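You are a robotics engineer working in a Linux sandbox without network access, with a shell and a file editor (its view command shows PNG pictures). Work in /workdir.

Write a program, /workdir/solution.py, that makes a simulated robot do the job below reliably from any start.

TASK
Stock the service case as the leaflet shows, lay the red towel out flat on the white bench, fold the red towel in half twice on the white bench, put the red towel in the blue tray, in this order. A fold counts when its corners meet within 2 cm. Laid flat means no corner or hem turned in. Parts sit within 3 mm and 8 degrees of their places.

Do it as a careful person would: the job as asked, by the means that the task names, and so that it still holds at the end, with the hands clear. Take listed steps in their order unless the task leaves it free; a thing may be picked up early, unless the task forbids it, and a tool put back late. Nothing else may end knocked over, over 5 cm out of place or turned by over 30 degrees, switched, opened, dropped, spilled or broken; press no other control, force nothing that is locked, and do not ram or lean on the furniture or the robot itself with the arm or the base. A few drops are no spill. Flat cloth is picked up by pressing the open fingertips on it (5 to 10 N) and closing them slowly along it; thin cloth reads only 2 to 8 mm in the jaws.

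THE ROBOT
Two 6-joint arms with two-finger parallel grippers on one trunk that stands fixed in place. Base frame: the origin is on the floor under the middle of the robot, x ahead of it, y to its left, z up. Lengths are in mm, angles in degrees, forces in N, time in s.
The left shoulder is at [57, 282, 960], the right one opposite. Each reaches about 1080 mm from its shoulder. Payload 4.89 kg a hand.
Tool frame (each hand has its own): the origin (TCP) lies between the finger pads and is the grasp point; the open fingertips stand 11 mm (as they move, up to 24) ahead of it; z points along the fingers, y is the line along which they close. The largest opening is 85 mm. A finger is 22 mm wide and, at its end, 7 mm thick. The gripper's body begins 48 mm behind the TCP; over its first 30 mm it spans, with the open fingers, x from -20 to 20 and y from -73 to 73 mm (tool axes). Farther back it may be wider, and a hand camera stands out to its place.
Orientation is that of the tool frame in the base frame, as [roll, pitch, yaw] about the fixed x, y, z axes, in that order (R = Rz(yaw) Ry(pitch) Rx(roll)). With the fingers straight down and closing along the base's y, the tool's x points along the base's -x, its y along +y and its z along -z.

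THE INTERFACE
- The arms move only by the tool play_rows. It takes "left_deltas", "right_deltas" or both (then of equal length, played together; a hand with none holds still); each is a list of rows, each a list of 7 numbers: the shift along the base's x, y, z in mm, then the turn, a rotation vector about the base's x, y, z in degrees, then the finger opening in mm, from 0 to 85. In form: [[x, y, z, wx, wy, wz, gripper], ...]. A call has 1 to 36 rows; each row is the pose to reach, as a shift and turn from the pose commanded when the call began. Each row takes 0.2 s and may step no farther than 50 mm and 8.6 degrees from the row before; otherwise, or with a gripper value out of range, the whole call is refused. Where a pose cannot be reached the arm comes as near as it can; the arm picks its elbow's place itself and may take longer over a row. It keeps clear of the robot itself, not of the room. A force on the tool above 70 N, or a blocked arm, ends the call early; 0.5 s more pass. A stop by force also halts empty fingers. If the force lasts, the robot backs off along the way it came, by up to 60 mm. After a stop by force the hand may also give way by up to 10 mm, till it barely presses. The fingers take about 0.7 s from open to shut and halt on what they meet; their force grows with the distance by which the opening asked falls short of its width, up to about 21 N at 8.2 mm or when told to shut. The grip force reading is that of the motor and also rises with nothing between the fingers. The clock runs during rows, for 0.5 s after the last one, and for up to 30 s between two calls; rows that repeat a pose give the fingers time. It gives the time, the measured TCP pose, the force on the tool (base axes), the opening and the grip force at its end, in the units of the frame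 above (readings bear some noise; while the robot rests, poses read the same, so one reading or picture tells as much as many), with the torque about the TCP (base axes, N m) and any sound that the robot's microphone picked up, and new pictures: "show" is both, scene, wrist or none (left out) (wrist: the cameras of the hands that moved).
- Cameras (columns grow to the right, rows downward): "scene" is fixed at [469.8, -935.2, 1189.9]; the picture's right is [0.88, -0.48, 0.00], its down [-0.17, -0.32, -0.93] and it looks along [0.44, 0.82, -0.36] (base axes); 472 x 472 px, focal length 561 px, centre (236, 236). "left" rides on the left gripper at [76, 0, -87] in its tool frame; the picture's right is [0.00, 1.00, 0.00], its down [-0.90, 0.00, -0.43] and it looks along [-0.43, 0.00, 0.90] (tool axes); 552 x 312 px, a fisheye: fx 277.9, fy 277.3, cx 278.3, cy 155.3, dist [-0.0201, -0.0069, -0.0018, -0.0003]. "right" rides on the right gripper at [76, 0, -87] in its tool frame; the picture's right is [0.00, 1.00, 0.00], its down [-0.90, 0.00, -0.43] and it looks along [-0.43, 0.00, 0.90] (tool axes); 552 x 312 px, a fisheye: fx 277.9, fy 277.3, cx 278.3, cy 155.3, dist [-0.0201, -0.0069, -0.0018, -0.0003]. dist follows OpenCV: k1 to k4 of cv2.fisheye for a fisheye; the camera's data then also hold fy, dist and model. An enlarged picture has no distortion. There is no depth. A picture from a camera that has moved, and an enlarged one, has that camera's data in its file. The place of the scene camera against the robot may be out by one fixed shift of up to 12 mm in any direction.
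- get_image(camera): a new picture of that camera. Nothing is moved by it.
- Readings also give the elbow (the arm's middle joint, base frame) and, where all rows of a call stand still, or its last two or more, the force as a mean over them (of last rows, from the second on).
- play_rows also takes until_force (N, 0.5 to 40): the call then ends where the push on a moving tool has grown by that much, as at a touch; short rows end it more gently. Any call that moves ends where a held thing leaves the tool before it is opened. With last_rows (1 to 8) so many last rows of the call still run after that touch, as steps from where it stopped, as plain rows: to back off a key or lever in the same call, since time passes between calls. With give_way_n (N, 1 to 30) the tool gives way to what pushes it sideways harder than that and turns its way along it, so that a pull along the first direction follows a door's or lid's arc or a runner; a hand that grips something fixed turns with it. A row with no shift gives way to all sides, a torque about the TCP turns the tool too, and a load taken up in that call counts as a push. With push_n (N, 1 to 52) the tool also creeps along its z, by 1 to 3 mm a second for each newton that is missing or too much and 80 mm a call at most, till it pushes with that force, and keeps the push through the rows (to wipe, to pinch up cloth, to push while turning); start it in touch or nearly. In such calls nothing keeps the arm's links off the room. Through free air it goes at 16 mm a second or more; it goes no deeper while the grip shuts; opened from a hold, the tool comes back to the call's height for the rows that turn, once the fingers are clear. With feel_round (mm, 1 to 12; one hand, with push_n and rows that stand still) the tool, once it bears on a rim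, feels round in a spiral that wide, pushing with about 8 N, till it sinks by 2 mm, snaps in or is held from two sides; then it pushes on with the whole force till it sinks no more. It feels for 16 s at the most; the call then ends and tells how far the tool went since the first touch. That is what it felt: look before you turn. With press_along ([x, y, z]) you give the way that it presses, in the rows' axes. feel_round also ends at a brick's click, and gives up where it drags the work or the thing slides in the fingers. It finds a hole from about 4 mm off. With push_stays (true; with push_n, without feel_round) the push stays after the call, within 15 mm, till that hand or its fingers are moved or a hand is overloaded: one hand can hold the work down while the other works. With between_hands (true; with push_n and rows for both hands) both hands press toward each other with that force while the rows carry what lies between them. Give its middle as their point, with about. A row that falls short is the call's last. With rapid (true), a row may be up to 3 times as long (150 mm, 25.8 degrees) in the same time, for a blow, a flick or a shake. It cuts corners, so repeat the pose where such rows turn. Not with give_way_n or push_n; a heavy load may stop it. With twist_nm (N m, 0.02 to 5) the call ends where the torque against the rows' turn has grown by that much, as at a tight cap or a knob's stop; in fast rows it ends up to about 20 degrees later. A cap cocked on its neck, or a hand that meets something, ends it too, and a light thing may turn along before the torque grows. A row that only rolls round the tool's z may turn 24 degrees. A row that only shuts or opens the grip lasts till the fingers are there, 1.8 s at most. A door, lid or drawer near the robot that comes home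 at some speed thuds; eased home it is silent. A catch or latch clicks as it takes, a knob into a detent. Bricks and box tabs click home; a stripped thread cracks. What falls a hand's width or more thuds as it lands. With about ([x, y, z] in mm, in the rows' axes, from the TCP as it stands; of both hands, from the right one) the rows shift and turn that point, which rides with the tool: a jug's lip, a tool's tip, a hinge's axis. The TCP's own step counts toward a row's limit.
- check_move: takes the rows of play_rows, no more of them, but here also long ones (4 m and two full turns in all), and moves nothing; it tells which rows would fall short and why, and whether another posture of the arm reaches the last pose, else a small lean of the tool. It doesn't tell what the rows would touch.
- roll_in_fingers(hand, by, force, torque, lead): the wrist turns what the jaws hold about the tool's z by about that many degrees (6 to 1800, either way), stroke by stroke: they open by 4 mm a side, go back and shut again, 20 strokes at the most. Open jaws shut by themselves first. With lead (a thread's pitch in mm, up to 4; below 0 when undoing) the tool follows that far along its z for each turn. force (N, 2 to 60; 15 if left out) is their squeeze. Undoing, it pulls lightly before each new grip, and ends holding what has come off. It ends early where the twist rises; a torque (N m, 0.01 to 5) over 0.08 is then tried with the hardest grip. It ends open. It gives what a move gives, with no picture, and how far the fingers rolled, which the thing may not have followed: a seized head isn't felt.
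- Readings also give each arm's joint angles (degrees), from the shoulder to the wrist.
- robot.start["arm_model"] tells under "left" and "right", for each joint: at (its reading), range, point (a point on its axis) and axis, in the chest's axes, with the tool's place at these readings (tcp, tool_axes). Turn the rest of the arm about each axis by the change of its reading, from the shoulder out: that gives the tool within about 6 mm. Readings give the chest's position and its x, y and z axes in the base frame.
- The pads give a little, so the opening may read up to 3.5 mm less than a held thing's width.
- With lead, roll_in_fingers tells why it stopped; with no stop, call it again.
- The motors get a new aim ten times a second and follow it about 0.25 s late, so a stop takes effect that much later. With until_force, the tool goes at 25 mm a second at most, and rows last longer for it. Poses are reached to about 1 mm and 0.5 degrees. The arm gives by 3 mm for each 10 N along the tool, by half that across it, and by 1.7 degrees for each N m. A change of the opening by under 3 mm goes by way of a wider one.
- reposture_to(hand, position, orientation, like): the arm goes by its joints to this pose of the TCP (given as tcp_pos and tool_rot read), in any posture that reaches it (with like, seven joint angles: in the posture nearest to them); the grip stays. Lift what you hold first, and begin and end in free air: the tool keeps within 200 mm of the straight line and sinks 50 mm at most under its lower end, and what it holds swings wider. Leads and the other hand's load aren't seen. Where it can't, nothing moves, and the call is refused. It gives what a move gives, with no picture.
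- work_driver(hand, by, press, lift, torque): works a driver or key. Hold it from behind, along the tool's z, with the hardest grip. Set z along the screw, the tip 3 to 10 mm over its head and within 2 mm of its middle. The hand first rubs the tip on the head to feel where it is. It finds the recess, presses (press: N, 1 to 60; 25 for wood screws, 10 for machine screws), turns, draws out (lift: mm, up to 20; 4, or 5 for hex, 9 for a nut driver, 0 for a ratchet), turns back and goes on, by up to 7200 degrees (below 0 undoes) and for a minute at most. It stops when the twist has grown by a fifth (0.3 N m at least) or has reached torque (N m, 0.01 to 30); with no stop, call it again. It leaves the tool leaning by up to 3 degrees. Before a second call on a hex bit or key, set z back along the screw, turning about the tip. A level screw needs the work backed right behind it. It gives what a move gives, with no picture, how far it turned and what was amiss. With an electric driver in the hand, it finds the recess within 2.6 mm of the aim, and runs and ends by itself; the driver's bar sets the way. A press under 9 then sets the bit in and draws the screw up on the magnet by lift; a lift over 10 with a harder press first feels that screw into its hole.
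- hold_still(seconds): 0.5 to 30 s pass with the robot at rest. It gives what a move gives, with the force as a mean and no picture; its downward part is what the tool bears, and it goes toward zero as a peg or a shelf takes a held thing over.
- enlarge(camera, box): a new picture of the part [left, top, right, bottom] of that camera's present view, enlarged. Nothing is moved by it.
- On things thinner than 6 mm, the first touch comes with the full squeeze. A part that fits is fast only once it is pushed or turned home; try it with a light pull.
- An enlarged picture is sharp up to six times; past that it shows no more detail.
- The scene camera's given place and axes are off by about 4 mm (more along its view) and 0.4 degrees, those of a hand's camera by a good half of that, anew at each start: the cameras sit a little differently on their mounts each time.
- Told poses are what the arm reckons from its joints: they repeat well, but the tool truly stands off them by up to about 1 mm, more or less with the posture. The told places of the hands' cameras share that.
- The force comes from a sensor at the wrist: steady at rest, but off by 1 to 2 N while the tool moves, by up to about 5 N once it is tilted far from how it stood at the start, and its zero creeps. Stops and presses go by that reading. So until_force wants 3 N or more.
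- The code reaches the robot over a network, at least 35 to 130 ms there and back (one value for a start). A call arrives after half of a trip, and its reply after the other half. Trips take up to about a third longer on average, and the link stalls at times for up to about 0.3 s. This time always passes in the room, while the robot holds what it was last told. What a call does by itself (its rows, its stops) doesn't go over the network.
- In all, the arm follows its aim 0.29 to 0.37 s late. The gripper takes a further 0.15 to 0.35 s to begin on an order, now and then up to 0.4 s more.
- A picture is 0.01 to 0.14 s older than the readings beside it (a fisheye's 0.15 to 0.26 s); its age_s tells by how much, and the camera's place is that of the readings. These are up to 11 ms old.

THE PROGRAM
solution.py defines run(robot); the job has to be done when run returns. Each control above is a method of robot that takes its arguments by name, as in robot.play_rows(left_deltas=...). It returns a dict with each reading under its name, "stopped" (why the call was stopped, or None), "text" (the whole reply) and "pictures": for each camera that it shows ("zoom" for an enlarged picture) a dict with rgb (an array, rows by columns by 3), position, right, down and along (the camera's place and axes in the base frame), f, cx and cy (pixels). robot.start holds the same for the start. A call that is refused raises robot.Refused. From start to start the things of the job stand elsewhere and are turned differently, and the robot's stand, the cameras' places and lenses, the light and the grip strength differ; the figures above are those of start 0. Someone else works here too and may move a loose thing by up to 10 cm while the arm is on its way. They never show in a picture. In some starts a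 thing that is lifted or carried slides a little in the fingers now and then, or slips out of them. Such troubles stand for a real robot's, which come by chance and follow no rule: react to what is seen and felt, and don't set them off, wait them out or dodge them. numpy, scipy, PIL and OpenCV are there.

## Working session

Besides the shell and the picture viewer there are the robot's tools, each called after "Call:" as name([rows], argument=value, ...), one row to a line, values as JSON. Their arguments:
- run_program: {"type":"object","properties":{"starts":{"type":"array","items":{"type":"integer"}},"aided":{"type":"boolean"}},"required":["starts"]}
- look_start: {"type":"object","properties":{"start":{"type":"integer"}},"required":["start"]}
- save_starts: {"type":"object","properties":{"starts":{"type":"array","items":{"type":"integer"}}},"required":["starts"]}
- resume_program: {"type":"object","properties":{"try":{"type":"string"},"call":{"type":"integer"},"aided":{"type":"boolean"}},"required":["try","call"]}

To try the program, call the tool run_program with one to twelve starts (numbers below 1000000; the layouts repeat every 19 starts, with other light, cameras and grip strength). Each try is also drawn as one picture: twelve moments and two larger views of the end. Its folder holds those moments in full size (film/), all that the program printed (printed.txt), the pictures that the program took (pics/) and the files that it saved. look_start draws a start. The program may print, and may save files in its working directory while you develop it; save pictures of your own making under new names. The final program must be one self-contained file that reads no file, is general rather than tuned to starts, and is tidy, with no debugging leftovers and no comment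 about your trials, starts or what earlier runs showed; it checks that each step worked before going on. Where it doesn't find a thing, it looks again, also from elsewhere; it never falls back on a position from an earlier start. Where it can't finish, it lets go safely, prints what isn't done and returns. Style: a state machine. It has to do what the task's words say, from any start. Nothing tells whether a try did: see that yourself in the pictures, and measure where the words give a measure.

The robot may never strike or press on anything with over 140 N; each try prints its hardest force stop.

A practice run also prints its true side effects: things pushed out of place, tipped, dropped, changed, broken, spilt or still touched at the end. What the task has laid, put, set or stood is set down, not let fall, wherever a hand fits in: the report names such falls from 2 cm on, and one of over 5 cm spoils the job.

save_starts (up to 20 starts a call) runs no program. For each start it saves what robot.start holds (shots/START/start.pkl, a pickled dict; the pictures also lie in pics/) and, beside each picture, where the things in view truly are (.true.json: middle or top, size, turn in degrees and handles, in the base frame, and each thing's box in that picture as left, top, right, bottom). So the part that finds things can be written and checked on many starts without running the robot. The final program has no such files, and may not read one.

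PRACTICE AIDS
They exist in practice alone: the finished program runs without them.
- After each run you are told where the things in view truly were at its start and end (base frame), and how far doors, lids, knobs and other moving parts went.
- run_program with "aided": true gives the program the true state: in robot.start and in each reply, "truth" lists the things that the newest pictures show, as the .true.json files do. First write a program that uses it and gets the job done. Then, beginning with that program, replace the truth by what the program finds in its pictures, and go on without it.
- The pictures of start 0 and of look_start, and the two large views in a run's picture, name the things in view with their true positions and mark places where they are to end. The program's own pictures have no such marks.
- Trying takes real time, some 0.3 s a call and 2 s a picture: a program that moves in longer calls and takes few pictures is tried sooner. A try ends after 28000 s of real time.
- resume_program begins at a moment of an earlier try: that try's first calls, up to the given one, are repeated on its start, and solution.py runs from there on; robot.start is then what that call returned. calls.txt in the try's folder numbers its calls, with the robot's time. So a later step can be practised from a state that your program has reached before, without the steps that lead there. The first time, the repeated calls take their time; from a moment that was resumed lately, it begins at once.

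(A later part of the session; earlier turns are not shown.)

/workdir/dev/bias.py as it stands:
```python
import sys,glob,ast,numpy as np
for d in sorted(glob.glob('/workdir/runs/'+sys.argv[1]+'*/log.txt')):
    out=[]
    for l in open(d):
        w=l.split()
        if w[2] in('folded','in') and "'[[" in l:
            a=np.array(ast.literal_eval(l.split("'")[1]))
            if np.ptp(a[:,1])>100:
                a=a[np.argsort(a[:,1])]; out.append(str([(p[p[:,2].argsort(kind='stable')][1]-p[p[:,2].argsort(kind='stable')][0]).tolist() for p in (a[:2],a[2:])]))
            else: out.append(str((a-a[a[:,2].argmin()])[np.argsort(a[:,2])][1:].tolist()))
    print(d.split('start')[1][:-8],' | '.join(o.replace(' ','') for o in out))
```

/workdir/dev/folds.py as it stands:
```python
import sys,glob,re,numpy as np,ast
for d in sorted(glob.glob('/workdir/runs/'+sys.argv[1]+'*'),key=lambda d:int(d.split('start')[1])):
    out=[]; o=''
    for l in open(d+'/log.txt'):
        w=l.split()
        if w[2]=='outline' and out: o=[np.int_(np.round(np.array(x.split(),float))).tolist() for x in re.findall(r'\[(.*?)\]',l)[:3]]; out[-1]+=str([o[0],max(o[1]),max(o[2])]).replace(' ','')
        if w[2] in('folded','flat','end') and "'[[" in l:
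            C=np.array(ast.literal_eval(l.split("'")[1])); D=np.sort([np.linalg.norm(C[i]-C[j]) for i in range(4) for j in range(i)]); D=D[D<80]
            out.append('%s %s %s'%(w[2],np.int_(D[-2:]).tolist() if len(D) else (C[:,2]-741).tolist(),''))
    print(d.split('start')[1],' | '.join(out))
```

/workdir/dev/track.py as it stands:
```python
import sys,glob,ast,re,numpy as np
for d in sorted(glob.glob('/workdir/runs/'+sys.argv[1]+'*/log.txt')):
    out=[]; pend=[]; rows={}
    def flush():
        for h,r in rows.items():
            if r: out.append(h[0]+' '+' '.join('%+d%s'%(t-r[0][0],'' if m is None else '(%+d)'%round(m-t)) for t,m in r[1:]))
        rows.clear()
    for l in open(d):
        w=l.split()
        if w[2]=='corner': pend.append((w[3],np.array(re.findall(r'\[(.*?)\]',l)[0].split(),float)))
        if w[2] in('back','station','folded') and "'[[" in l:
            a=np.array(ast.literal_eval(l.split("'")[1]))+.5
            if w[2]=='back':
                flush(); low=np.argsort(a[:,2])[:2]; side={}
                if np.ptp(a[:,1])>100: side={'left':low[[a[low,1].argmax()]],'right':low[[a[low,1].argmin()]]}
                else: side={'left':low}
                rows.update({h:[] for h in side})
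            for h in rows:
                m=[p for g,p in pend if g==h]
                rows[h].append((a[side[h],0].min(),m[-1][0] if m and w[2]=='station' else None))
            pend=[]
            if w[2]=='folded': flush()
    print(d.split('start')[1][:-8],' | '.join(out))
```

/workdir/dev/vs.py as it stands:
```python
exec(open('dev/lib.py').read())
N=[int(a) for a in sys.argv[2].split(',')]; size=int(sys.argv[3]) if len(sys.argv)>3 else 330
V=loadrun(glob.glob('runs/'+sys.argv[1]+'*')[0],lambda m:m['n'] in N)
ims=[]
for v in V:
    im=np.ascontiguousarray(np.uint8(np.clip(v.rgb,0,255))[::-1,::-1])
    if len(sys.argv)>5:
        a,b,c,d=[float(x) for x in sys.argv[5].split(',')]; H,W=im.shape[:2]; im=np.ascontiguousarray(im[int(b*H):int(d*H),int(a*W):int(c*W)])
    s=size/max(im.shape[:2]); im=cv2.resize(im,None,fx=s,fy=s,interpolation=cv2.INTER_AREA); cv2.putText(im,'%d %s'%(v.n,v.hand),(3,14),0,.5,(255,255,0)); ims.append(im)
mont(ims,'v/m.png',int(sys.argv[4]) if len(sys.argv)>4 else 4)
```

Call:
run_program(starts=[110,111,112,113,114,115,116,117,118,119,104,108], aided=true)

```text
start 110: the program ran to its end; ended at 984 s after 566 calls; force stops 0; side effects: none; picture: runs/087_start110/film.png
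truly, at the start (base frame, mm): service case middle [936.0, -394.0, 756.0], turned -74.0 degrees; belt carton middle [713.0, -537.0, 775.0], turned -42.0 degrees; rod oil bottle middle [884.0, -598.0, 778.0], turned -21.0 degrees; swab tube middle [675.0, -182.0, 781.0], turned -125.0 degrees; spare feed motor middle [706.0, -409.0, 769.0], turned 94.0 degrees; grease pot middle [865.0, -114.0, 758.0], turned 122.0 degrees; fuse carton middle [774.0, -367.0, 760.0], turned 157.0 degrees; flanged idler middle [643.0, -251.0, 749.0], turned 111.0 degrees; idler spring middle [786.0, -463.0, 761.0], turned 88.0 degrees; small tape roll middle [782.0, -235.0, 749.0], turned 49.0 degrees; red towel middle [740.0, 305.0, 761.0], its own corners [[712.0, 347.0, 742.0], [677.0, 198.0, 742.0], [728.0, 224.0, 777.0], [815.0, 407.0, 741.0]], 29% lying open; white bench top [945.0, -50.0, 740.0], turned -90.0 degrees; blue tray top [1011.0, 193.0, 744.0], turned -83.0 degrees; spring stand middle [655.0, -475.0, 749.0], turned 0.0 degrees
truly, at the end (base frame, mm): service case middle [936.0, -394.0, 756.0], turned -74.0 degrees; belt carton middle [964.0, -319.0, 780.0], turned -74.0 degrees; rod oil bottle middle [981.0, -381.0, 783.0], turned -8.0 degrees; swab tube middle [1000.0, -443.0, 786.0], turned -142.0 degrees; spare feed motor middle [919.0, -333.0, 774.0], turned 112.0 degrees; grease pot middle [936.0, -394.0, 763.0], turned 106.0 degrees; fuse carton middle [954.0, -455.0, 765.0], turned 106.0 degrees; flanged idler middle [874.0, -346.0, 766.0], turned 88.0 degrees; idler spring middle [891.0, -407.0, 766.0], turned 84.0 degrees; small tape roll middle [909.0, -468.0, 766.0], turned 46.0 degrees; red towel middle [1005.0, 194.0, 747.0], its own corners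 [[926.0, 273.0, 745.0], [925.0, 268.0, 747.0], [925.0, 270.0, 748.0], [925.0, 271.0, 750.0]], 26% lying open; white bench top [945.0, -50.0, 740.0], turned -90.0 degrees; blue tray top [1012.0, 193.0, 744.0], turned -83.0 degrees; spring stand middle [655.0, -475.0, 749.0], turned 0.0 degrees
SHORT 216.0 ['stopped in row 4 (right hand): the held thing left the tool; the commanded pose is now the measured one'] stopped in row 4 (right hand): the held thing left the tool; the commanded pose is now the measured one
take_part: stopped in row 4 (right hand): the held thing left the tool; the commanded pose is now the measured one
The job is done.

start 111: the program ran to its end; ended at 868 s after 490 calls; force stops 0; side effects: none; picture: runs/087_start111/film.png
truly, at the start (base frame, mm): service case middle [923.0, -286.0, 756.0], turned -83.0 degrees; belt carton middle [708.0, -219.0, 775.0], turned 175.0 degrees; rod oil bottle middle [791.0, -100.0, 778.0], turned -31.0 degrees; swab tube middle [786.0, -208.0, 781.0], turned -82.0 degrees; spare feed motor middle [716.0, -395.0, 769.0], turned 15.0 degrees; grease pot middle [626.0, -232.0, 758.0], turned -100.0 degrees; fuse carton middle [689.0, -34.0, 760.0], turned 87.0 degrees; flanged idler middle [745.0, -332.0, 749.0], turned -168.0 degrees; idler spring middle [679.0, -319.0, 761.0], turned 150.0 degrees; small tape roll middle [676.0, -469.0, 749.0], turned -177.0 degrees; red towel middle [728.0, 368.0, 759.0], its own corners [[705.0, 397.0, 741.0], [667.0, 264.0, 741.0], [725.0, 264.0, 766.0], [825.0, 468.0, 741.0]], 29% lying open; white bench top [945.0, 50.0, 740.0], turned -90.0 degrees; blue tray top [1088.0, 272.0, 744.0], turned -67.0 degrees; spring stand middle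 [655.0, -375.0, 749.0], turned 0.0 degrees
truly, at the end (base frame, mm): service case middle [923.0, -286.0, 756.0], turned -83.0 degrees; belt carton middle [961.0, -217.0, 780.0], turned 97.0 degrees; rod oil bottle middle [969.0, -281.0, 783.0], turned -62.0 degrees; swab tube middle [978.0, -344.0, 786.0], turned -102.0 degrees; spare feed motor middle [916.0, -222.0, 774.0], turned 32.0 degrees; grease pot middle [923.0, -287.0, 763.0], turned -83.0 degrees; fuse carton middle [931.0, -350.0, 765.0], turned 97.0 degrees; flanged idler middle [869.0, -228.0, 766.0], turned -151.0 degrees; idler spring middle [877.0, -292.0, 766.0], turned 151.0 degrees; small tape roll middle [884.0, -355.0, 766.0], turned -174.0 degrees; red towel middle [1080.0, 273.0, 748.0], its own corners [[983.0, 323.0, 747.0], [981.0, 324.0, 745.0], [983.0, 325.0, 756.0], [980.0, 321.0, 751.0]], 27% lying open; white bench top [945.0, 50.0, 740.0], turned -90.0 degrees; blue tray top [1088.0, 273.0, 744.0], turned -67.0 degrees; spring stand middle [655.0, -375.0, 749.0], turned 0.0 degrees
The job is done.

start 112: the program ran to its end; ended at 794 s after 478 calls; force stops 0; side effects: none; picture: runs/087_start112/film.png
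truly, at the start (base frame, mm): service case middle [955.0, -374.0, 756.0], turned -101.0 degrees; belt carton middle [786.0, -503.0, 775.0], turned -17.0 degrees; rod oil bottle middle [762.0, -413.0, 778.0], turned -63.0 degrees; swab tube middle [793.0, -68.0, 781.0], turned -91.0 degrees; spare feed motor middle [669.0, -207.0, 769.0], turned 44.0 degrees; grease pot middle [793.0, -266.0, 758.0], turned 50.0 degrees; fuse carton middle [693.0, -465.0, 760.0], turned 85.0 degrees; flanged idler middle [643.0, -20.0, 749.0], turned -179.0 degrees; idler spring middle [723.0, -325.0, 761.0], turned -132.0 degrees; small tape roll middle [882.0, -148.0, 749.0], turned -46.0 degrees; red towel middle [723.0, 400.0, 761.0], its own corners [[694.0, 444.0, 741.0], [657.0, 298.0, 741.0], [725.0, 301.0, 761.0], [804.0, 511.0, 741.0]], 27% lying open; white bench top [945.0, 50.0, 740.0], turned -90.0 degrees; blue tray top [1040.0, 411.0, 744.0], turned -105.0 degrees; spring stand middle [655.0, -375.0, 749.0], turned 0.0 degrees
truly, at the end (base frame, mm): service case middle [956.0, -374.0, 756.0], turned -101.0 degrees; belt carton middle [1013.0, -320.0, 780.0], turned 79.0 degrees; rod oil bottle middle [1001.0, -383.0, 783.0], turned -86.0 degrees; swab tube middle [990.0, -447.0, 786.0], turned -121.0 degrees; spare feed motor middle [968.0, -312.0, 774.0], turned 39.0 degrees; grease pot middle [955.0, -374.0, 763.0], turned 79.0 degrees; fuse carton middle [943.0, -437.0, 765.0], turned 79.0 degrees; flanged idler middle [921.0, -303.0, 766.0], turned 146.0 degrees; idler spring middle [909.0, -365.0, 766.0], turned -146.0 degrees; small tape roll middle [897.0, -429.0, 766.0], turned -75.0 degrees; red towel middle [1037.0, 417.0, 748.0], its own corners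 [[991.0, 517.0, 747.0], [991.0, 519.0, 745.0], [991.0, 518.0, 752.0], [988.0, 516.0, 748.0]], 27% lying open; white bench top [945.0, 50.0, 740.0], turned -90.0 degrees; blue tray top [1044.0, 412.0, 744.0], turned -105.0 degrees; spring stand middle [655.0, -375.0, 749.0], turned 0.0 degrees
The job is done.

start 113: the program ran to its end; ended at 1213 s after 653 calls; force stops 0; side effects: none; picture: runs/087_start113/film.png
truly, at the start (base frame, mm): service case middle [896.0, -84.0, 756.0], turned 91.0 degrees; belt carton middle [864.0, -272.0, 775.0], turned -15.0 degrees; rod oil bottle middle [962.0, -305.0, 778.0], turned -171.0 degrees; swab tube middle [769.0, -190.0, 781.0], turned -91.0 degrees; spare feed motor middle [775.0, -353.0, 769.0], turned 47.0 degrees; grease pot middle [771.0, -136.0, 758.0], turned -134.0 degrees; fuse carton middle [763.0, -261.0, 760.0], turned -62.0 degrees; flanged idler middle [652.0, -115.0, 749.0], turned 36.0 degrees; idler spring middle [670.0, -16.0, 761.0], turned 138.0 degrees; small tape roll middle [691.0, -220.0, 749.0], turned -59.0 degrees; red towel middle [749.0, 323.0, 762.0], its own corners [[725.0, 361.0, 741.0], [669.0, 236.0, 741.0], [712.0, 235.0, 773.0], [846.0, 418.0, 741.0]], 27% lying open; white bench top [945.0, 50.0, 740.0], turned -90.0 degrees; blue tray top [1003.0, 287.0, 744.0], turned -76.0 degrees; spring stand middle [655.0, -375.0, 749.0], turned 0.0 degrees
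truly, at the end (base frame, mm): service case middle [896.0, -84.0, 756.0], turned 91.0 degrees; belt carton middle [849.0, -149.0, 780.0], turned 91.0 degrees; rod oil bottle middle [848.0, -86.0, 783.0], turned -143.0 degrees; swab tube middle [847.0, -21.0, 786.0], turned -113.0 degrees; spare feed motor middle [897.0, -148.0, 774.0], turned 66.0 degrees; grease pot middle [896.0, -84.0, 763.0], turned -89.0 degrees; fuse carton middle [895.0, -20.0, 765.0], turned -88.0 degrees; flanged idler middle [944.0, -147.0, 766.0], turned 24.0 degrees; idler spring middle [942.0, -83.0, 766.0], turned 123.0 degrees; small tape roll middle [942.0, -19.0, 766.0], turned -49.0 degrees; red towel middle [1001.0, 290.0, 748.0], its own corners [[916.0, 360.0, 746.0], [916.0, 355.0, 747.0], [910.0, 358.0, 748.0], [915.0, 360.0, 751.0]], 27% lying open; white bench top [945.0, 50.0, 740.0], turned -90.0 degrees; blue tray top [1003.0, 288.0, 744.0], turned -76.0 degrees; spring stand middle [655.0, -375.0, 749.0], turned 0.0 degrees
SHORT 528.6 [] None
take_next_corner: the right hand did not get where it was sent
The job is done.

start 114: the program ran to its end; ended at 1018 s after 582 calls; force stops 0; side effects: none; picture: runs/087_start114/film.png
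truly, at the start (base frame, mm): service case middle [961.0, -314.0, 756.0], turned -79.0 degrees; belt carton middle [800.0, -22.0, 775.0], turned -78.0 degrees; rod oil bottle middle [721.0, -459.0, 778.0], turned 40.0 degrees; swab tube middle [913.0, -152.0, 781.0], turned -69.0 degrees; spare feed motor middle [811.0, -377.0, 769.0], turned -75.0 degrees; grease pot middle [824.0, -121.0, 758.0], turned 66.0 degrees; fuse carton middle [728.0, -394.0, 760.0], turned 48.0 degrees; flanged idler middle [607.0, -190.0, 749.0], turned 99.0 degrees; idler spring middle [670.0, -255.0, 761.0], turned 166.0 degrees; small tape roll middle [728.0, -159.0, 749.0], turned 157.0 degrees; red towel middle [759.0, 352.0, 760.0], its own corners [[718.0, 371.0, 741.0], [713.0, 229.0, 746.0], [801.0, 264.0, 773.0], [848.0, 452.0, 741.0]], 29% lying open; white bench top [945.0, 50.0, 740.0], turned -90.0 degrees; blue tray top [1090.0, 406.0, 744.0], turned -107.0 degrees; spring stand middle [655.0, -375.0, 749.0], turned 0.0 degrees
truly, at the end (base frame, mm): service case middle [961.0, -314.0, 756.0], turned -79.0 degrees; belt carton middle [995.0, -242.0, 780.0], turned -79.0 degrees; rod oil bottle middle [1007.0, -305.0, 783.0], turned 33.0 degrees; swab tube middle [1018.0, -368.0, 786.0], turned -79.0 degrees; spare feed motor middle [949.0, -251.0, 774.0], turned -80.0 degrees; grease pot middle [960.0, -314.0, 763.0], turned 101.0 degrees; fuse carton middle [973.0, -377.0, 765.0], turned 100.0 degrees; flanged idler middle [903.0, -259.0, 766.0], turned 104.0 degrees; idler spring middle [914.0, -323.0, 766.0], turned 161.0 degrees; small tape roll middle [926.0, -385.0, 766.0], turned 137.0 degrees; red towel middle [1084.0, 414.0, 748.0], its own corners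 [[1031.0, 513.0, 753.0], [1027.0, 513.0, 745.0], [1045.0, 515.0, 750.0], [1047.0, 515.0, 748.0]], 27% lying open; white bench top [945.0, 50.0, 740.0], turned -90.0 degrees; blue tray top [1089.0, 408.0, 744.0], turned -107.0 degrees; spring stand middle [655.0, -375.0, 749.0], turned 0.0 degrees
The job is done.

start 115: the program ran to its end; ended at 950 s after 554 calls; force stops 0; side effects: none; picture: runs/087_start115/film.png
truly, at the start (base frame, mm): service case middle [914.0, -401.0, 756.0], turned 98.0 degrees; belt carton middle [660.0, -487.0, 775.0], turned -102.0 degrees; rod oil bottle middle [696.0, -93.0, 778.0], turned 159.0 degrees; swab tube middle [813.0, -169.0, 781.0], turned -68.0 degrees; spare feed motor middle [883.0, -123.0, 769.0], turned -146.0 degrees; grease pot middle [774.0, -358.0, 758.0], turned -99.0 degrees; fuse carton middle [648.0, -161.0, 760.0], turned 15.0 degrees; flanged idler middle [754.0, -468.0, 749.0], turned -153.0 degrees; idler spring middle [725.0, -166.0, 761.0], turned 46.0 degrees; small tape roll middle [713.0, -272.0, 749.0], turned 177.0 degrees; red towel middle [751.0, 323.0, 760.0], its own corners [[713.0, 338.0, 741.0], [693.0, 201.0, 742.0], [776.0, 234.0, 776.0], [816.0, 439.0, 741.0]], 34% lying open; white bench top [945.0, 50.0, 740.0], turned -90.0 degrees; blue tray top [1107.0, 302.0, 744.0], turned -85.0 degrees; spring stand middle [655.0, -375.0, 749.0], turned 0.0 degrees
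truly, at the end (base frame, mm): service case middle [914.0, -401.0, 756.0], turned 98.0 degrees; belt carton middle [877.0, -471.0, 780.0], turned -81.0 degrees; rod oil bottle middle [867.0, -408.0, 783.0], turned 122.0 degrees; swab tube middle [857.0, -345.0, 786.0], turned -90.0 degrees; spare feed motor middle [924.0, -465.0, 774.0], turned -172.0 degrees; grease pot middle [913.0, -401.0, 763.0], turned -82.0 degrees; fuse carton middle [905.0, -338.0, 765.0], turned 99.0 degrees; flanged idler middle [970.0, -458.0, 766.0], turned -138.0 degrees; idler spring middle [960.0, -395.0, 766.0], turned 37.0 degrees; small tape roll middle [951.0, -331.0, 766.0], turned -145.0 degrees; red towel middle [1100.0, 301.0, 748.0], its own corners [[1025.0, 379.0, 746.0], [1025.0, 382.0, 745.0], [1022.0, 381.0, 751.0], [1018.0, 378.0, 746.0]], 27% lying open; white bench top [945.0, 50.0, 740.0], turned -90.0 degrees; blue tray top [1105.0, 300.0, 744.0], turned -85.0 degrees; spring stand middle [655.0, -375.0, 749.0], turned 0.0 degrees
The job is done.

start 116: the program ran to its end; ended at 1049 s after 624 calls; force stops 0; side effects: none; picture: runs/087_start116/film.png
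truly, at the start (base frame, mm): service case middle [938.0, -344.0, 756.0], turned -61.0 degrees; belt carton middle [722.0, -295.0, 775.0], turned -151.0 degrees; rod oil bottle middle [694.0, -157.0, 778.0], turned 46.0 degrees; swab tube middle [752.0, -240.0, 781.0], turned -96.0 degrees; spare feed motor middle [642.0, -364.0, 769.0], turned 174.0 degrees; grease pot middle [786.0, -523.0, 758.0], turned 148.0 degrees; fuse carton middle [645.0, -311.0, 760.0], turned -91.0 degrees; flanged idler middle [692.0, -407.0, 749.0], turned 58.0 degrees; idler spring middle [771.0, -437.0, 761.0], turned -177.0 degrees; small tape roll middle [674.0, -537.0, 749.0], turned 51.0 degrees; red towel middle [735.0, 224.0, 761.0], its own corners [[712.0, 249.0, 742.0], [665.0, 132.0, 741.0], [698.0, 138.0, 771.0], [831.0, 353.0, 743.0]], 27% lying open; white bench top [945.0, -50.0, 740.0], turned -90.0 degrees; blue tray top [995.0, 208.0, 744.0], turned -73.0 degrees; spring stand middle [655.0, -475.0, 749.0], turned 0.0 degrees
truly, at the end (base frame, mm): service case middle [938.0, -343.0, 756.0], turned -61.0 degrees; belt carton middle [948.0, -264.0, 780.0], turned 120.0 degrees; rod oil bottle middle [978.0, -321.0, 783.0], turned 36.0 degrees; swab tube middle [1010.0, -377.0, 786.0], turned -150.0 degrees; spare feed motor middle [907.0, -288.0, 774.0], turned -157.0 degrees; grease pot middle [938.0, -344.0, 763.0], turned 120.0 degrees; fuse carton middle [969.0, -399.0, 765.0], turned -60.0 degrees; flanged idler middle [866.0, -310.0, 766.0], turned 67.0 degrees; idler spring middle [897.0, -367.0, 766.0], turned -166.0 degrees; small tape roll middle [929.0, -422.0, 766.0], turned 92.0 degrees; red towel middle [988.0, 208.0, 748.0], its own corners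 [[899.0, 275.0, 755.0], [895.0, 272.0, 747.0], [898.0, 270.0, 746.0], [897.0, 268.0, 745.0]], 27% lying open; white bench top [945.0, -50.0, 740.0], turned -90.0 degrees; blue tray top [993.0, 207.0, 744.0], turned -73.0 degrees; spring stand middle [655.0, -475.0, 749.0], turned 0.0 degrees
The job is done.

start 117: the program ran to its end; ended at 870 s after 521 calls; force stops 0; side effects: none; picture: runs/087_start117/film.png
truly, at the start (base frame, mm): service case middle [913.0, -366.0, 756.0], turned -88.0 degrees; belt carton middle [662.0, -255.0, 775.0], turned -160.0 degrees; rod oil bottle middle [759.0, -505.0, 778.0], turned -152.0 degrees; swab tube middle [774.0, -167.0, 781.0], turned -131.0 degrees; spare feed motor middle [687.0, -145.0, 769.0], turned 1.0 degrees; grease pot middle [765.0, -386.0, 758.0], turned -159.0 degrees; fuse carton middle [858.0, -544.0, 760.0], turned -18.0 degrees; flanged idler middle [640.0, -134.0, 749.0], turned 87.0 degrees; idler spring middle [771.0, -453.0, 761.0], turned -4.0 degrees; small tape roll middle [689.0, -341.0, 749.0], turned -131.0 degrees; red towel middle [745.0, 343.0, 759.0], its own corners [[707.0, 375.0, 741.0], [697.0, 231.0, 741.0], [747.0, 250.0, 771.0], [821.0, 461.0, 741.0]], 30% lying open; white bench top [945.0, -50.0, 740.0], turned -90.0 degrees; blue tray top [1066.0, 171.0, 744.0], turned -103.0 degrees; spring stand middle [655.0, -475.0, 749.0], turned 0.0 degrees
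truly, at the end (base frame, mm): service case middle [913.0, -366.0, 756.0], turned -88.0 degrees; belt carton middle [958.0, -300.0, 780.0], turned -88.0 degrees; rod oil bottle middle [960.0, -364.0, 783.0], turned -160.0 degrees; swab tube middle [961.0, -429.0, 786.0], turned -157.0 degrees; spare feed motor middle [911.0, -301.0, 774.0], turned -12.0 degrees; grease pot middle [913.0, -366.0, 763.0], turned -89.0 degrees; fuse carton middle [915.0, -430.0, 765.0], turned -88.0 degrees; flanged idler middle [864.0, -303.0, 766.0], turned 69.0 degrees; idler spring middle [866.0, -367.0, 766.0], turned 9.0 degrees; small tape roll middle [868.0, -431.0, 766.0], turned -148.0 degrees; red towel middle [1063.0, 174.0, 747.0], its own corners [[1012.0, 272.0, 747.0], [1012.0, 272.0, 745.0], [1012.0, 272.0, 750.0], [1008.0, 270.0, 748.0]], 27% lying open; white bench top [945.0, -50.0, 740.0], turned -90.0 degrees; blue tray top [1068.0, 169.0, 744.0], turned -103.0 degrees; spring stand middle [655.0, -475.0, 749.0], turned 0.0 degrees
survey: not found: idler spring
The job is done.

start 118: the program ran to its end; ended at 925 s after 541 calls; force stops 0; side effects: none; picture: runs/087_start118/film.png
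truly, at the start (base frame, mm): service case middle [973.0, -327.0, 756.0], turned -90.0 degrees; belt carton middle [668.0, -299.0, 775.0], turned -82.0 degrees; rod oil bottle middle [727.0, -502.0, 778.0], turned -81.0 degrees; swab tube middle [809.0, -198.0, 781.0], turned -79.0 degrees; spare feed motor middle [844.0, -319.0, 769.0], turned 168.0 degrees; grease pot middle [812.0, -20.0, 758.0], turned 72.0 degrees; fuse carton middle [708.0, -120.0, 760.0], turned -168.0 degrees; flanged idler middle [741.0, -347.0, 749.0], turned -152.0 degrees; idler spring middle [728.0, 28.0, 761.0], turned 138.0 degrees; small tape roll middle [708.0, -203.0, 749.0], turned 125.0 degrees; red towel middle [744.0, 381.0, 759.0], its own corners [[711.0, 394.0, 741.0], [708.0, 256.0, 748.0], [761.0, 292.0, 772.0], [832.0, 489.0, 741.0]], 27% lying open; white bench top [945.0, 50.0, 740.0], turned -90.0 degrees; blue tray top [990.0, 341.0, 744.0], turned -97.0 degrees; spring stand middle [655.0, -375.0, 749.0], turned 0.0 degrees
truly, at the end (base frame, mm): service case middle [973.0, -327.0, 756.0], turned -90.0 degrees; belt carton middle [1020.0, -263.0, 780.0], turned -90.0 degrees; rod oil bottle middle [1020.0, -328.0, 783.0], turned -75.0 degrees; swab tube middle [1019.0, -391.0, 786.0], turned -79.0 degrees; spare feed motor middle [973.0, -263.0, 774.0], turned 171.0 degrees; grease pot middle [973.0, -327.0, 763.0], turned 89.0 degrees; fuse carton middle [972.0, -391.0, 765.0], turned 90.0 degrees; flanged idler middle [926.0, -262.0, 766.0], turned -148.0 degrees; idler spring middle [925.0, -326.0, 766.0], turned 116.0 degrees; small tape roll middle [925.0, -391.0, 766.0], turned 97.0 degrees; red towel middle [985.0, 340.0, 748.0], its own corners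 [[938.0, 436.0, 746.0], [936.0, 435.0, 745.0], [927.0, 437.0, 748.0], [922.0, 435.0, 745.0]], 26% lying open; white bench top [945.0, 50.0, 740.0], turned -90.0 degrees; blue tray top [988.0, 340.0, 744.0], turned -98.0 degrees; spring stand middle [655.0, -375.0, 749.0], turned 0.0 degrees
The job is done.

start 119: the program ran to its end; ended at 843 s after 507 calls; force stops 0; side effects: none; picture: runs/087_start119/film.png
truly, at the start (base frame, mm): service case middle [927.0, -224.0, 756.0], turned 4.0 degrees; belt carton middle [738.0, -247.0, 775.0], turned -77.0 degrees; rod oil bottle middle [764.0, -6.0, 778.0], turned -99.0 degrees; swab tube middle [741.0, -93.0, 781.0], turned -95.0 degrees; spare feed motor middle [729.0, 106.0, 769.0], turned 139.0 degrees; grease pot middle [930.0, -44.0, 758.0], turned 55.0 degrees; fuse carton middle [670.0, -86.0, 760.0], turned 8.0 degrees; flanged idler middle [654.0, -216.0, 749.0], turned 178.0 degrees; idler spring middle [818.0, -359.0, 761.0], turned 37.0 degrees; small tape roll middle [700.0, -362.0, 749.0], turned 107.0 degrees; red towel middle [752.0, 443.0, 758.0], its own corners [[726.0, 466.0, 741.0], [698.0, 340.0, 741.0], [761.0, 384.0, 756.0], [822.0, 563.0, 741.0]], 28% lying open; white bench top [945.0, 150.0, 740.0], turned -90.0 degrees; blue tray top [1109.0, 449.0, 744.0], turned -84.0 degrees; spring stand middle [655.0, -275.0, 749.0], turned 0.0 degrees
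truly, at the end (base frame, mm): service case middle [928.0, -223.0, 756.0], turned 4.0 degrees; belt carton middle [860.0, -181.0, 780.0], turned 4.0 degrees; rod oil bottle middle [924.0, -177.0, 783.0], turned -121.0 degrees; swab tube middle [989.0, -172.0, 786.0], turned -91.0 degrees; spare feed motor middle [864.0, -228.0, 774.0], turned -176.0 degrees; grease pot middle [928.0, -223.0, 763.0], turned 5.0 degrees; fuse carton middle [992.0, -219.0, 765.0], turned 4.0 degrees; flanged idler middle [867.0, -274.0, 766.0], turned 113.0 degrees; idler spring middle [931.0, -270.0, 766.0], turned -1.0 degrees; small tape roll middle [995.0, -267.0, 766.0], turned -177.0 degrees; red towel middle [1101.0, 448.0, 748.0], its own corners [[1023.0, 525.0, 754.0], [1021.0, 524.0, 748.0], [1021.0, 524.0, 747.0], [1021.0, 526.0, 745.0]], 26% lying open; white bench top [945.0, 150.0, 740.0], turned -90.0 degrees; blue tray top [1110.0, 448.0, 744.0], turned -84.0 degrees; spring stand middle [655.0, -275.0, 749.0], turned 0.0 degrees
take_first_tip: the pinch caught too little cloth
The job is done.

start 104: the program ran to its end; ended at 1032 s after 609 calls; force stops 0; side effects: none; picture: runs/087_start104/film.png
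truly, at the start (base frame, mm): service case middle [943.0, -306.0, 756.0], turned -176.0 degrees; belt carton middle [771.0, -352.0, 775.0], turned 62.0 degrees; rod oil bottle middle [727.0, -432.0, 778.0], turned 155.0 degrees; swab tube middle [797.0, -77.0, 781.0], turned -86.0 degrees; spare feed motor middle [841.0, -148.0, 769.0], turned 9.0 degrees; grease pot middle [895.0, -75.0, 758.0], turned -32.0 degrees; fuse carton middle [898.0, -449.0, 760.0], turned 147.0 degrees; flanged idler middle [713.0, -326.0, 749.0], turned -35.0 degrees; idler spring middle [763.0, -257.0, 761.0], turned 126.0 degrees; small tape roll middle [725.0, -167.0, 749.0], turned 172.0 degrees; red towel middle [756.0, 342.0, 759.0], its own corners [[718.0, 364.0, 741.0], [703.0, 218.0, 751.0], [777.0, 236.0, 753.0], [855.0, 437.0, 741.0]], 31% lying open; white bench top [945.0, 50.0, 740.0], turned -90.0 degrees; blue tray top [1051.0, 266.0, 744.0], turned -107.0 degrees; spring stand middle [655.0, -375.0, 749.0], turned 0.0 degrees
truly, at the end (base frame, mm): service case middle [945.0, -307.0, 756.0], turned -177.0 degrees; belt carton middle [1011.0, -350.0, 780.0], turned 3.0 degrees; rod oil bottle middle [948.0, -353.0, 783.0], turned 149.0 degrees; swab tube middle [883.0, -357.0, 786.0], turned -116.0 degrees; spare feed motor middle [1009.0, -303.0, 774.0], turned -35.0 degrees; grease pot middle [945.0, -306.0, 763.0], turned -177.0 degrees; fuse carton middle [881.0, -311.0, 765.0], turned 3.0 degrees; flanged idler middle [1006.0, -256.0, 766.0], turned -77.0 degrees; idler spring middle [942.0, -259.0, 766.0], turned 75.0 degrees; small tape roll middle [878.0, -263.0, 766.0], turned 58.0 degrees; red towel middle [1049.0, 270.0, 748.0], its own corners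 [[1001.0, 365.0, 747.0], [1004.0, 372.0, 745.0], [1003.0, 371.0, 753.0], [1004.0, 370.0, 747.0]], 27% lying open; white bench top [945.0, 50.0, 740.0], turned -90.0 degrees; blue tray top [1054.0, 265.0, 744.0], turned -106.0 degrees; spring stand middle [655.0, -375.0, 749.0], turned 0.0 degrees
The job is done.

start 108: the program ran to its end; ended at 846 s after 492 calls; force stops 0; side effects: none; picture: runs/087_start108/film.png
truly, at the start (base frame, mm): service case middle [938.0, -231.0, 756.0], turned 175.0 degrees; belt carton middle [738.0, -261.0, 775.0], turned 21.0 degrees; rod oil bottle middle [747.0, -359.0, 778.0], turned 102.0 degrees; swab tube middle [785.0, -204.0, 781.0], turned -109.0 degrees; spare feed motor middle [772.0, -409.0, 769.0], turned 79.0 degrees; grease pot middle [704.0, -170.0, 758.0], turned 46.0 degrees; fuse carton middle [659.0, -233.0, 760.0], turned -47.0 degrees; flanged idler middle [774.0, -150.0, 749.0], turned -97.0 degrees; idler spring middle [877.0, -410.0, 761.0], turned 27.0 degrees; small tape roll middle [885.0, -16.0, 749.0], turned 82.0 degrees; red towel middle [761.0, 425.0, 759.0], its own corners [[731.0, 444.0, 741.0], [691.0, 308.0, 744.0], [769.0, 327.0, 755.0], [871.0, 511.0, 741.0]], 28% lying open; white bench top [945.0, 50.0, 740.0], turned -90.0 degrees; blue tray top [1051.0, 384.0, 744.0], turned -76.0 degrees; spring stand middle [655.0, -375.0, 749.0], turned 0.0 degrees
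truly, at the end (base frame, mm): service case middle [938.0, -231.0, 756.0], turned 175.0 degrees; belt carton middle [997.0, -283.0, 780.0], turned -5.0 degrees; rod oil bottle middle [933.0, -278.0, 783.0], turned 108.0 degrees; swab tube middle [870.0, -273.0, 786.0], turned -126.0 degrees; spare feed motor middle [1002.0, -236.0, 774.0], turned 44.0 degrees; grease pot middle [937.0, -232.0, 763.0], turned -5.0 degrees; fuse carton middle [874.0, -226.0, 765.0], turned -5.0 degrees; flanged idler middle [1006.0, -190.0, 766.0], turned -148.0 degrees; idler spring middle [942.0, -185.0, 766.0], turned 80.0 degrees; small tape roll middle [878.0, -179.0, 766.0], turned 167.0 degrees; red towel middle [1045.0, 386.0, 748.0], its own corners [[956.0, 453.0, 749.0], [954.0, 451.0, 748.0], [954.0, 447.0, 747.0], [955.0, 453.0, 745.0]], 27% lying open; white bench top [945.0, 50.0, 740.0], turned -90.0 degrees; blue tray top [1051.0, 386.0, 744.0], turned -75.0 degrees; spring stand middle [655.0, -375.0, 749.0], turned 0.0 degrees
The job is done.
```

```bash
cd /workdir && python3 dev/folds.py 087 | sed 's/\[\[[^|]*//g'; python3 dev/bias.py 087; python3 dev/track.py 087
```

```text
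104 flat [3, 1, 0, 9] | flat [2, 1, 0, 8] | flat [5, 1, 0, 8] | folded [5, 6] | folded [9, 9] | end [8, 8] 
108 flat [0, 1, 3, 0] | folded [3, 4] | folded [6, 6] | end [6, 6] 
110 flat [0, 0, 0, 0] | folded [3, 5] | folded [7, 7] | end [5, 5] 
111 flat [6, 4, 1, 5] | folded [7, 10] | folded [7, 10] | end [9, 11] 
112 flat [2, 2, 2, 3] | folded [4, 4] | folded [5, 7] | end [5, 7] 
113 flat [2, 0, 0, 1] | flat [0, 0, 0, 1] | flat [1, 0, 1, 0] | flat [13, 0, 1, 1] | flat [0, 2, 0, 0] | flat [0, 1, 0, 0] | folded [3, 6] | folded [8, 9] | end [6, 6] 
114 flat [3, 1, 2, 0] | flat [2, 2, 1, 0] | flat [2, 1, 2, 0] | folded [2, 4] | folded [6, 8] | end [18, 20] 
115 flat [3, 3, 0, 5] | folded [2, 6] | folded [7, 7] | end [7, 8] 
116 flat [2, 0, 2, 4] | folded [8, 9] | folded [12, 13] | end [10, 12] 
117 flat [5, 4, 0, 2] | folded [2, 9] | folded [5, 6] | end [5, 5] 
118 flat [0, 6, 0, 0] | flat [0, 7, 0, 0] | flat [0, 8, 0, 0] | folded [2, 7] | folded [17, 17] | end [14, 16] 
119 flat [5, 1, 0, 1] | folded [4, 7] | folded [9, 10] | end [7, 9] 
104 [[-1,-3,6],[-4,2,3]] | [[-2,-7,2],[-2,-1,2],[-5,-1,8]] | [[-1,-7,2],[0,-2,2],[-1,-1,8]]
108 [[-2,-2,1],[-4,1,2]] | [[-2,-6,2],[-2,-2,3],[-1,0,5]] | [[-2,-5,2],[-1,-1,3],[1,0,4]]
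110 [[-2,-5,2],[-3,2,1]] | [[-3,-7,0],[-3,-4,2],[-5,-2,5]] | [[-3,-5,2],[-2,-2,3],[-2,-1,5]]
111 [[-2,0,7],[-3,3,10]] | [[2,-2,3],[-3,-2,5],[-1,0,10]] | [[1,-2,2],[-2,-2,6],[2,1,11]]
112 [[-2,-2,3],[-2,2,3]] | [[1,-1,2],[-3,-2,3],[-2,-1,7]] | [[1,-1,2],[-3,-3,3],[0,0,7]]
113 [[-2,3,1],[6,1,0]] | [[0,-5,2],[-8,-1,3],[-3,0,6]] | [[-1,-5,1],[-6,-1,2],[-1,0,5]]
114 [[-1,1,4],[-1,-2,1]] | [[-2,0,2],[-1,-2,3],[-4,-3,7]] | [[18,8,3],[16,7,5],[4,1,8]]
115 [[-1,-1,2],[-3,0,6]] | [[-7,-3,1],[0,-2,2],[-4,0,6]] | [[-1,-3,1],[-8,-4,1],[-4,-1,6]]
116 [[-1,0,8],[4,4,7]] | [[2,1,1],[-2,3,3],[3,6,12]] | [[2,2,1],[-1,4,2],[4,6,10]]
117 [[-2,0,2],[0,1,9]] | [[0,0,2],[-5,-2,3],[-3,0,5]] | [[0,0,2],[-4,-2,3],[0,0,5]]
118 [[-1,1,2],[-3,-2,6]] | [[-17,-2,0],[0,1,2],[-12,-1,3]] | [[-14,-3,0],[1,0,2],[-10,0,3]]
119 [[0,-1,7],[-2,2,3]] | [[0,-3,1],[-2,-2,3],[0,-2,10]] | [[-1,-2,2],[-1,-2,3],[2,-1,9]]
104 l +0(+0) +0(-1) +0(+15) -1 | r +0(+0) +0(-1) -1(+18) -4 | l +0(+0) +0(+0) -2(+1) -2
108 l +0(-1) +0(-1) +0(-1) +0 | r +0(+0) +0(+0) -1(-1) -1 | l +0(+1) +0(+1) -3(+1) -3
110 l +0(+0) +0(+0) -1(+13) -2 | r +0(+1) +0(+0) -4(+12) -4 | l -1(+4) +0(+3) -1(+3) -1
111 l +0(-1) +0(-1) -1(+18) -1 | r +0(+0) +0(+0) -1(+22) -1 | l +0(+0) +0(+0) -1(-1) -1
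112 l +0(-1) +0(+0) +0(+0) -1 | r +0(-1) -1(+0) -3(-1) -3 | l +0(+0) +0(+0) -1(-1) -1
113 l +0(+0) +0(+0) +0(-1) +0 | r +0(+0) +0(-1) -3(+0) -3 | l +0(+0) +0(-1) -1(-1) +0
114 l +0(+0) +0(+0) -2(+0) -2 | r +0(+0) +0(+0) -2(+14) -2 | l +0(+2) -8(+4) -19(+4) -19
115 l +0(+1) +0(+0) +0(+16) +0 | r +0(+0) +0(+0) -1(+0) -2 | l +0(+0) +4(+0) +4(+0) +4
116 l -2(-1) -6(-1) -13(-2) -13 | r +0(+2) +1(+2) +0(+20) +0 | l +0(-1) -3(-1) -10(+20) -11
117 l +0(-1) +0(+0) -2(+18) -2 | r +0(-1) +0(-1) -1(-1) -1 | l +0(+0) +0(+0) -1(+12) -1
118 l +0(+0) +0(+0) +0(+0) +0 | r +0(-1) -1(-1) -5(-1) -5 | l +0(+0) +0(+0) +9(-1) +10
119 l +0(+1) +0(+1) +0(+0) +0 | r +0(+1) +0(+0) -3(+16) -3 | l +0(+1) +0(+1) -1(+15) -1
```

```bash
cd /workdir && awk '/STATE fold_again/{f=1} f' runs/087_start114/log.txt | grep -E " (back|station|fold|folded|ready|layers|over|down|in tray|outline) " | cut -d' ' -f2- | cut -c1-130; for s in 104 113 114 118; do grep -E "STATE (turn|smooth)| outline " runs/087_start$s/log.txt | cut -d' ' -f3- | cut -c1-100 | grep -v "outline [25]"; done; grep -B12 -A3 TROUBLE runs/087_start113/log.txt | cut -c1-150
```

```text
v187 layers [2.9, 2.9]
v187 back ('[[685,120,827],[684,118,828],[654,129,750],[657,128,747]]', 0.25) [2.3, 2.3]
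v189 fold [684.  123.6] [674.  -47.1]
v191 station ('[[672,125,786],[671,123,786],[654,129,750],[657,128,747]]', 0.25) [2.3, 2.3]
v191 fold [677.  123.6] [666.  -47.1]
v193 station ('[[665,125,773],[664,123,773],[646,126,750],[649,125,747]]', 0.24) [2.3, 2.3]
v193 fold [666.  123.6] [663.  -47.1]
v195 station ('[[654,124,767],[653,122,767],[635,123,750],[638,122,747]]', 0.24) [2.3, 2.3]
v197 folded ('[[633,120,752],[636,121,748],[635,123,747],[637,123,745]]', 0.25) [7.2, 7.2]
v197 outline 25.99 [149.1 173.  134.4 175.5] [4.1 3.9 1.8 1.9] [0. 0. 0. 0.] 2.35 [-5.3 -3. ] [644.4 -53.7 792.6 -37.8 770.1 133.7
v199 ready ('[[580,122,747],[583,124,741],[584,127,742],[587,127,740]]', 0.26) [7.2, 7.2]
v203 layers [4.9, 4.3]
v203 over ('[[917,112,963],[914,110,966],[919,119,949],[918,118,947]]', 0.06) [4.1, 4.1]
v203 down ('[[781,113,781],[777,112,782],[790,121,770],[791,120,768]]', 0.25) [4.1, 4.1]
v203 in tray ('[[770,114,753],[766,113,745],[782,120,750],[784,121,748]]', 0.27) [18.0, 18.0]
v204 in tray [-94.2 -82.3] [92.2 78.3] 27236.0
STATE smooth_towel call 392
outline 102.61 [348.7 282.3 352.9 289.9] [ 0.9 10.1  2.9  3.5] [0.  1.1 0.2 1. ] 2.72 [  0.8 -10.9] 
STATE turn_towel call 415
STATE smooth_towel call 428
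outline 103.79 [291.3 352.2 290.3 339.5] [12.1  2.9  3.6  1.3] [0. 0. 1. 0.] 5.31 [-6.2 -4.2] [ 611.
STATE turn_towel call 449
STATE smooth_towel call 462
outline 104.01 [349.  286.9 355.5 292.7] [0.7 8.8 0.5 2.3] [0.  2.2 0.7 0. ] 5.41 [ 2.3 -7.2] [ 611.
STATE smooth_towel call 400
outline 101.98 [282.8 346.5 289.6 350.3] [1.4 5.7 2.7 3.9] [1.5 0.  0.  1.2] 4.17 [-10.8  -1.6] [613
STATE turn_lengthwise call 421
outline 96.7 [321.1 275.6 354.8 292.6] [ 2.5 11.1  4.4  2.7] [13.2  3.   0.   0.7] 0.25 [-12.  -12.9
STATE turn_towel call 434
STATE smooth_towel call 447
outline 102.0 [282.3 347.8 291.4 349.8] [1.5 6.2 2.4 3. ] [1.7 0.  0.  2.6] 9.22 [-10.2  -1.2] [610.
STATE turn_lengthwise call 468
outline 95.25 [346.8 271.2 354.7 292.4] [ 2.7  5.2 16.2  4. ] [16.6 21.6  0.   0.5] 29.71 [  0.8 -15
STATE turn_towel call 481
STATE smooth_towel call 494
outline 101.52 [288.9 351.  289.6 343.2] [1.1 4.5 0.8 1.9] [0.  0.8 0.  3.1] 8.18 [-7.8 -2.9] [617.3
STATE turn_lengthwise call 516
outline 98.32 [339.2 285.8 348.6 281.7] [1.8 3.6 7.4 1.4] [0.6 2.5 1.4 5. ] 7.37 [ -6.1 -13.3] [606.
STATE smooth_towel call 365
outline 100.46 [319.8 286.1 354.  288.9] [ 1.2 22.   2.1  2.9] [0.3 0.  0.  1. ] 28.16 [-13.1  -9.5]
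STATE turn_towel call 388
STATE smooth_towel call 401
outline 102.78 [290.6 350.4 277.  350.8] [ 3.4  2.3 14.8  3.3] [2.2 0.  0.2 0. ] 10.6 [-13.2   0.6] 
STATE turn_towel call 422
STATE smooth_towel call 435
outline 103.22 [350.9 291.5 351.8 289.9] [2.  4.2 1.1 3.8] [0.  2.7 0.2 0. ] 3.86 [ 1.4 -6.3] [ 611.
STATE smooth_towel call 347
outline 101.68 [351.8 291.9 348.8 287. ] [1.7 2.7 3.8 3.1] [4.  5.6 0.  0.9] 10.22 [ 0.3 -7.6] [ 614
STATE turn_towel call 370
STATE smooth_towel call 383
outline 102.44 [290.2 351.2 295.5 349.7] [3.1 2.2 3.8 1. ] [0.  5.2 2.2 1.3] 5.64 [-4.1  0.4] [ 612.
STATE turn_lengthwise call 404
outline 102.25 [348.8 285.5 349.4 291.3] [2.9 2.4 2.6 2. ] [0.1 1.3 0.1 0. ] 2.59 [-0.9 -8.6] [ 607.
501.8 v126 pull 290.43 0.15
503.1 v126 pull 300.43 0.4
504.5 v126 pull 310.43 0.6
505.8 v126 pull 320.43 0.5
507.2 v126 pull 330.43 0.3
508.5 v126 pull 340.43 0.1
509.9 v126 pull 350.43 0.45
511.2 v126 pull 360.43 0.55
512.6 v126 pull 370.43 0.7
514.0 v126 pull 380.43 1.75
514.0 v126 stretched ('[[719,199,883],[707,426,1074],[752,230,909],[715,32,1097]]', 0.27) [2.8, 3.2]
514.0 v126 STATE take_next_corner call 337
528.6 v126 TROUBLE the right hand did not get where it was sent
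528.6 v126 trouble ('[[836,188,744],[646,430,741],[819,218,745],[639,24,752]]', 0.47) [2.8, 30.5]
528.6 v126 STATE regain_towel call 342
528.6 v126 STATE take_far_corner call 342
```

```bash
cd /workdir && awk '/STATE fold_again/{f=1} /STATE ready/{f=0} f' runs/087_start118/log.txt | grep -E " (back|station|corner|fold|folded|outline) " | cut -d' ' -f2- | cut -c1-100; n=$(awk '/STATE fold_again/{f=1} f&&/ back /{print substr($2,2); exit}' runs/087_start118/log.txt); python3 dev/vs.py 087_start118 $((n+2)),$((n+4)),$((n+6)) 500 3
```

```text
v158 back ('[[653,127,743],[653,127,741],[684,119,830],[683,116,831]]', 0.25) [2.9, 2.3]
v159 corner left [653.8 126.4]
v160 corner right [646.8 -49.9]
v160 fold [684.1 126.4] [675.8 -49.9]
v161 corner left [653.8 127.4]
v162 corner right [646.8 -47.9]
v162 station ('[[653,127,743],[653,127,741],[670,126,788],[669,124,788]]', 0.24) [2.9, 2.3]
v162 fold [675.1 126.4] [666.8 -49.9]
v163 corner left [653.8 127.4]
v164 corner right [649.8 -50.9]
v164 station ('[[653,127,745],[653,127,741],[662,127,776],[660,124,776]]', 0.24) [2.9, 2.9]
v164 fold [671.1 126.4] [665.8 -49.9]
v165 corner left [661.8 128.4]
v166 corner right [651.8 -47.9]
v166 station ('[[662,128,743],[662,128,741],[659,126,767],[657,124,767]]', 0.25) [2.9, 2.9]
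v168 folded ('[[663,129,743],[663,128,741],[651,127,744],[646,126,741]]', 0.26) [7.5, 7.2]
v168 outline 26.72 [144.2 172.  150.3 172.9] [1.6 4.7 2.9 4.4] [0. 0. 0. 0.] 1.16 [ 0.  -4.3] [645.2
```

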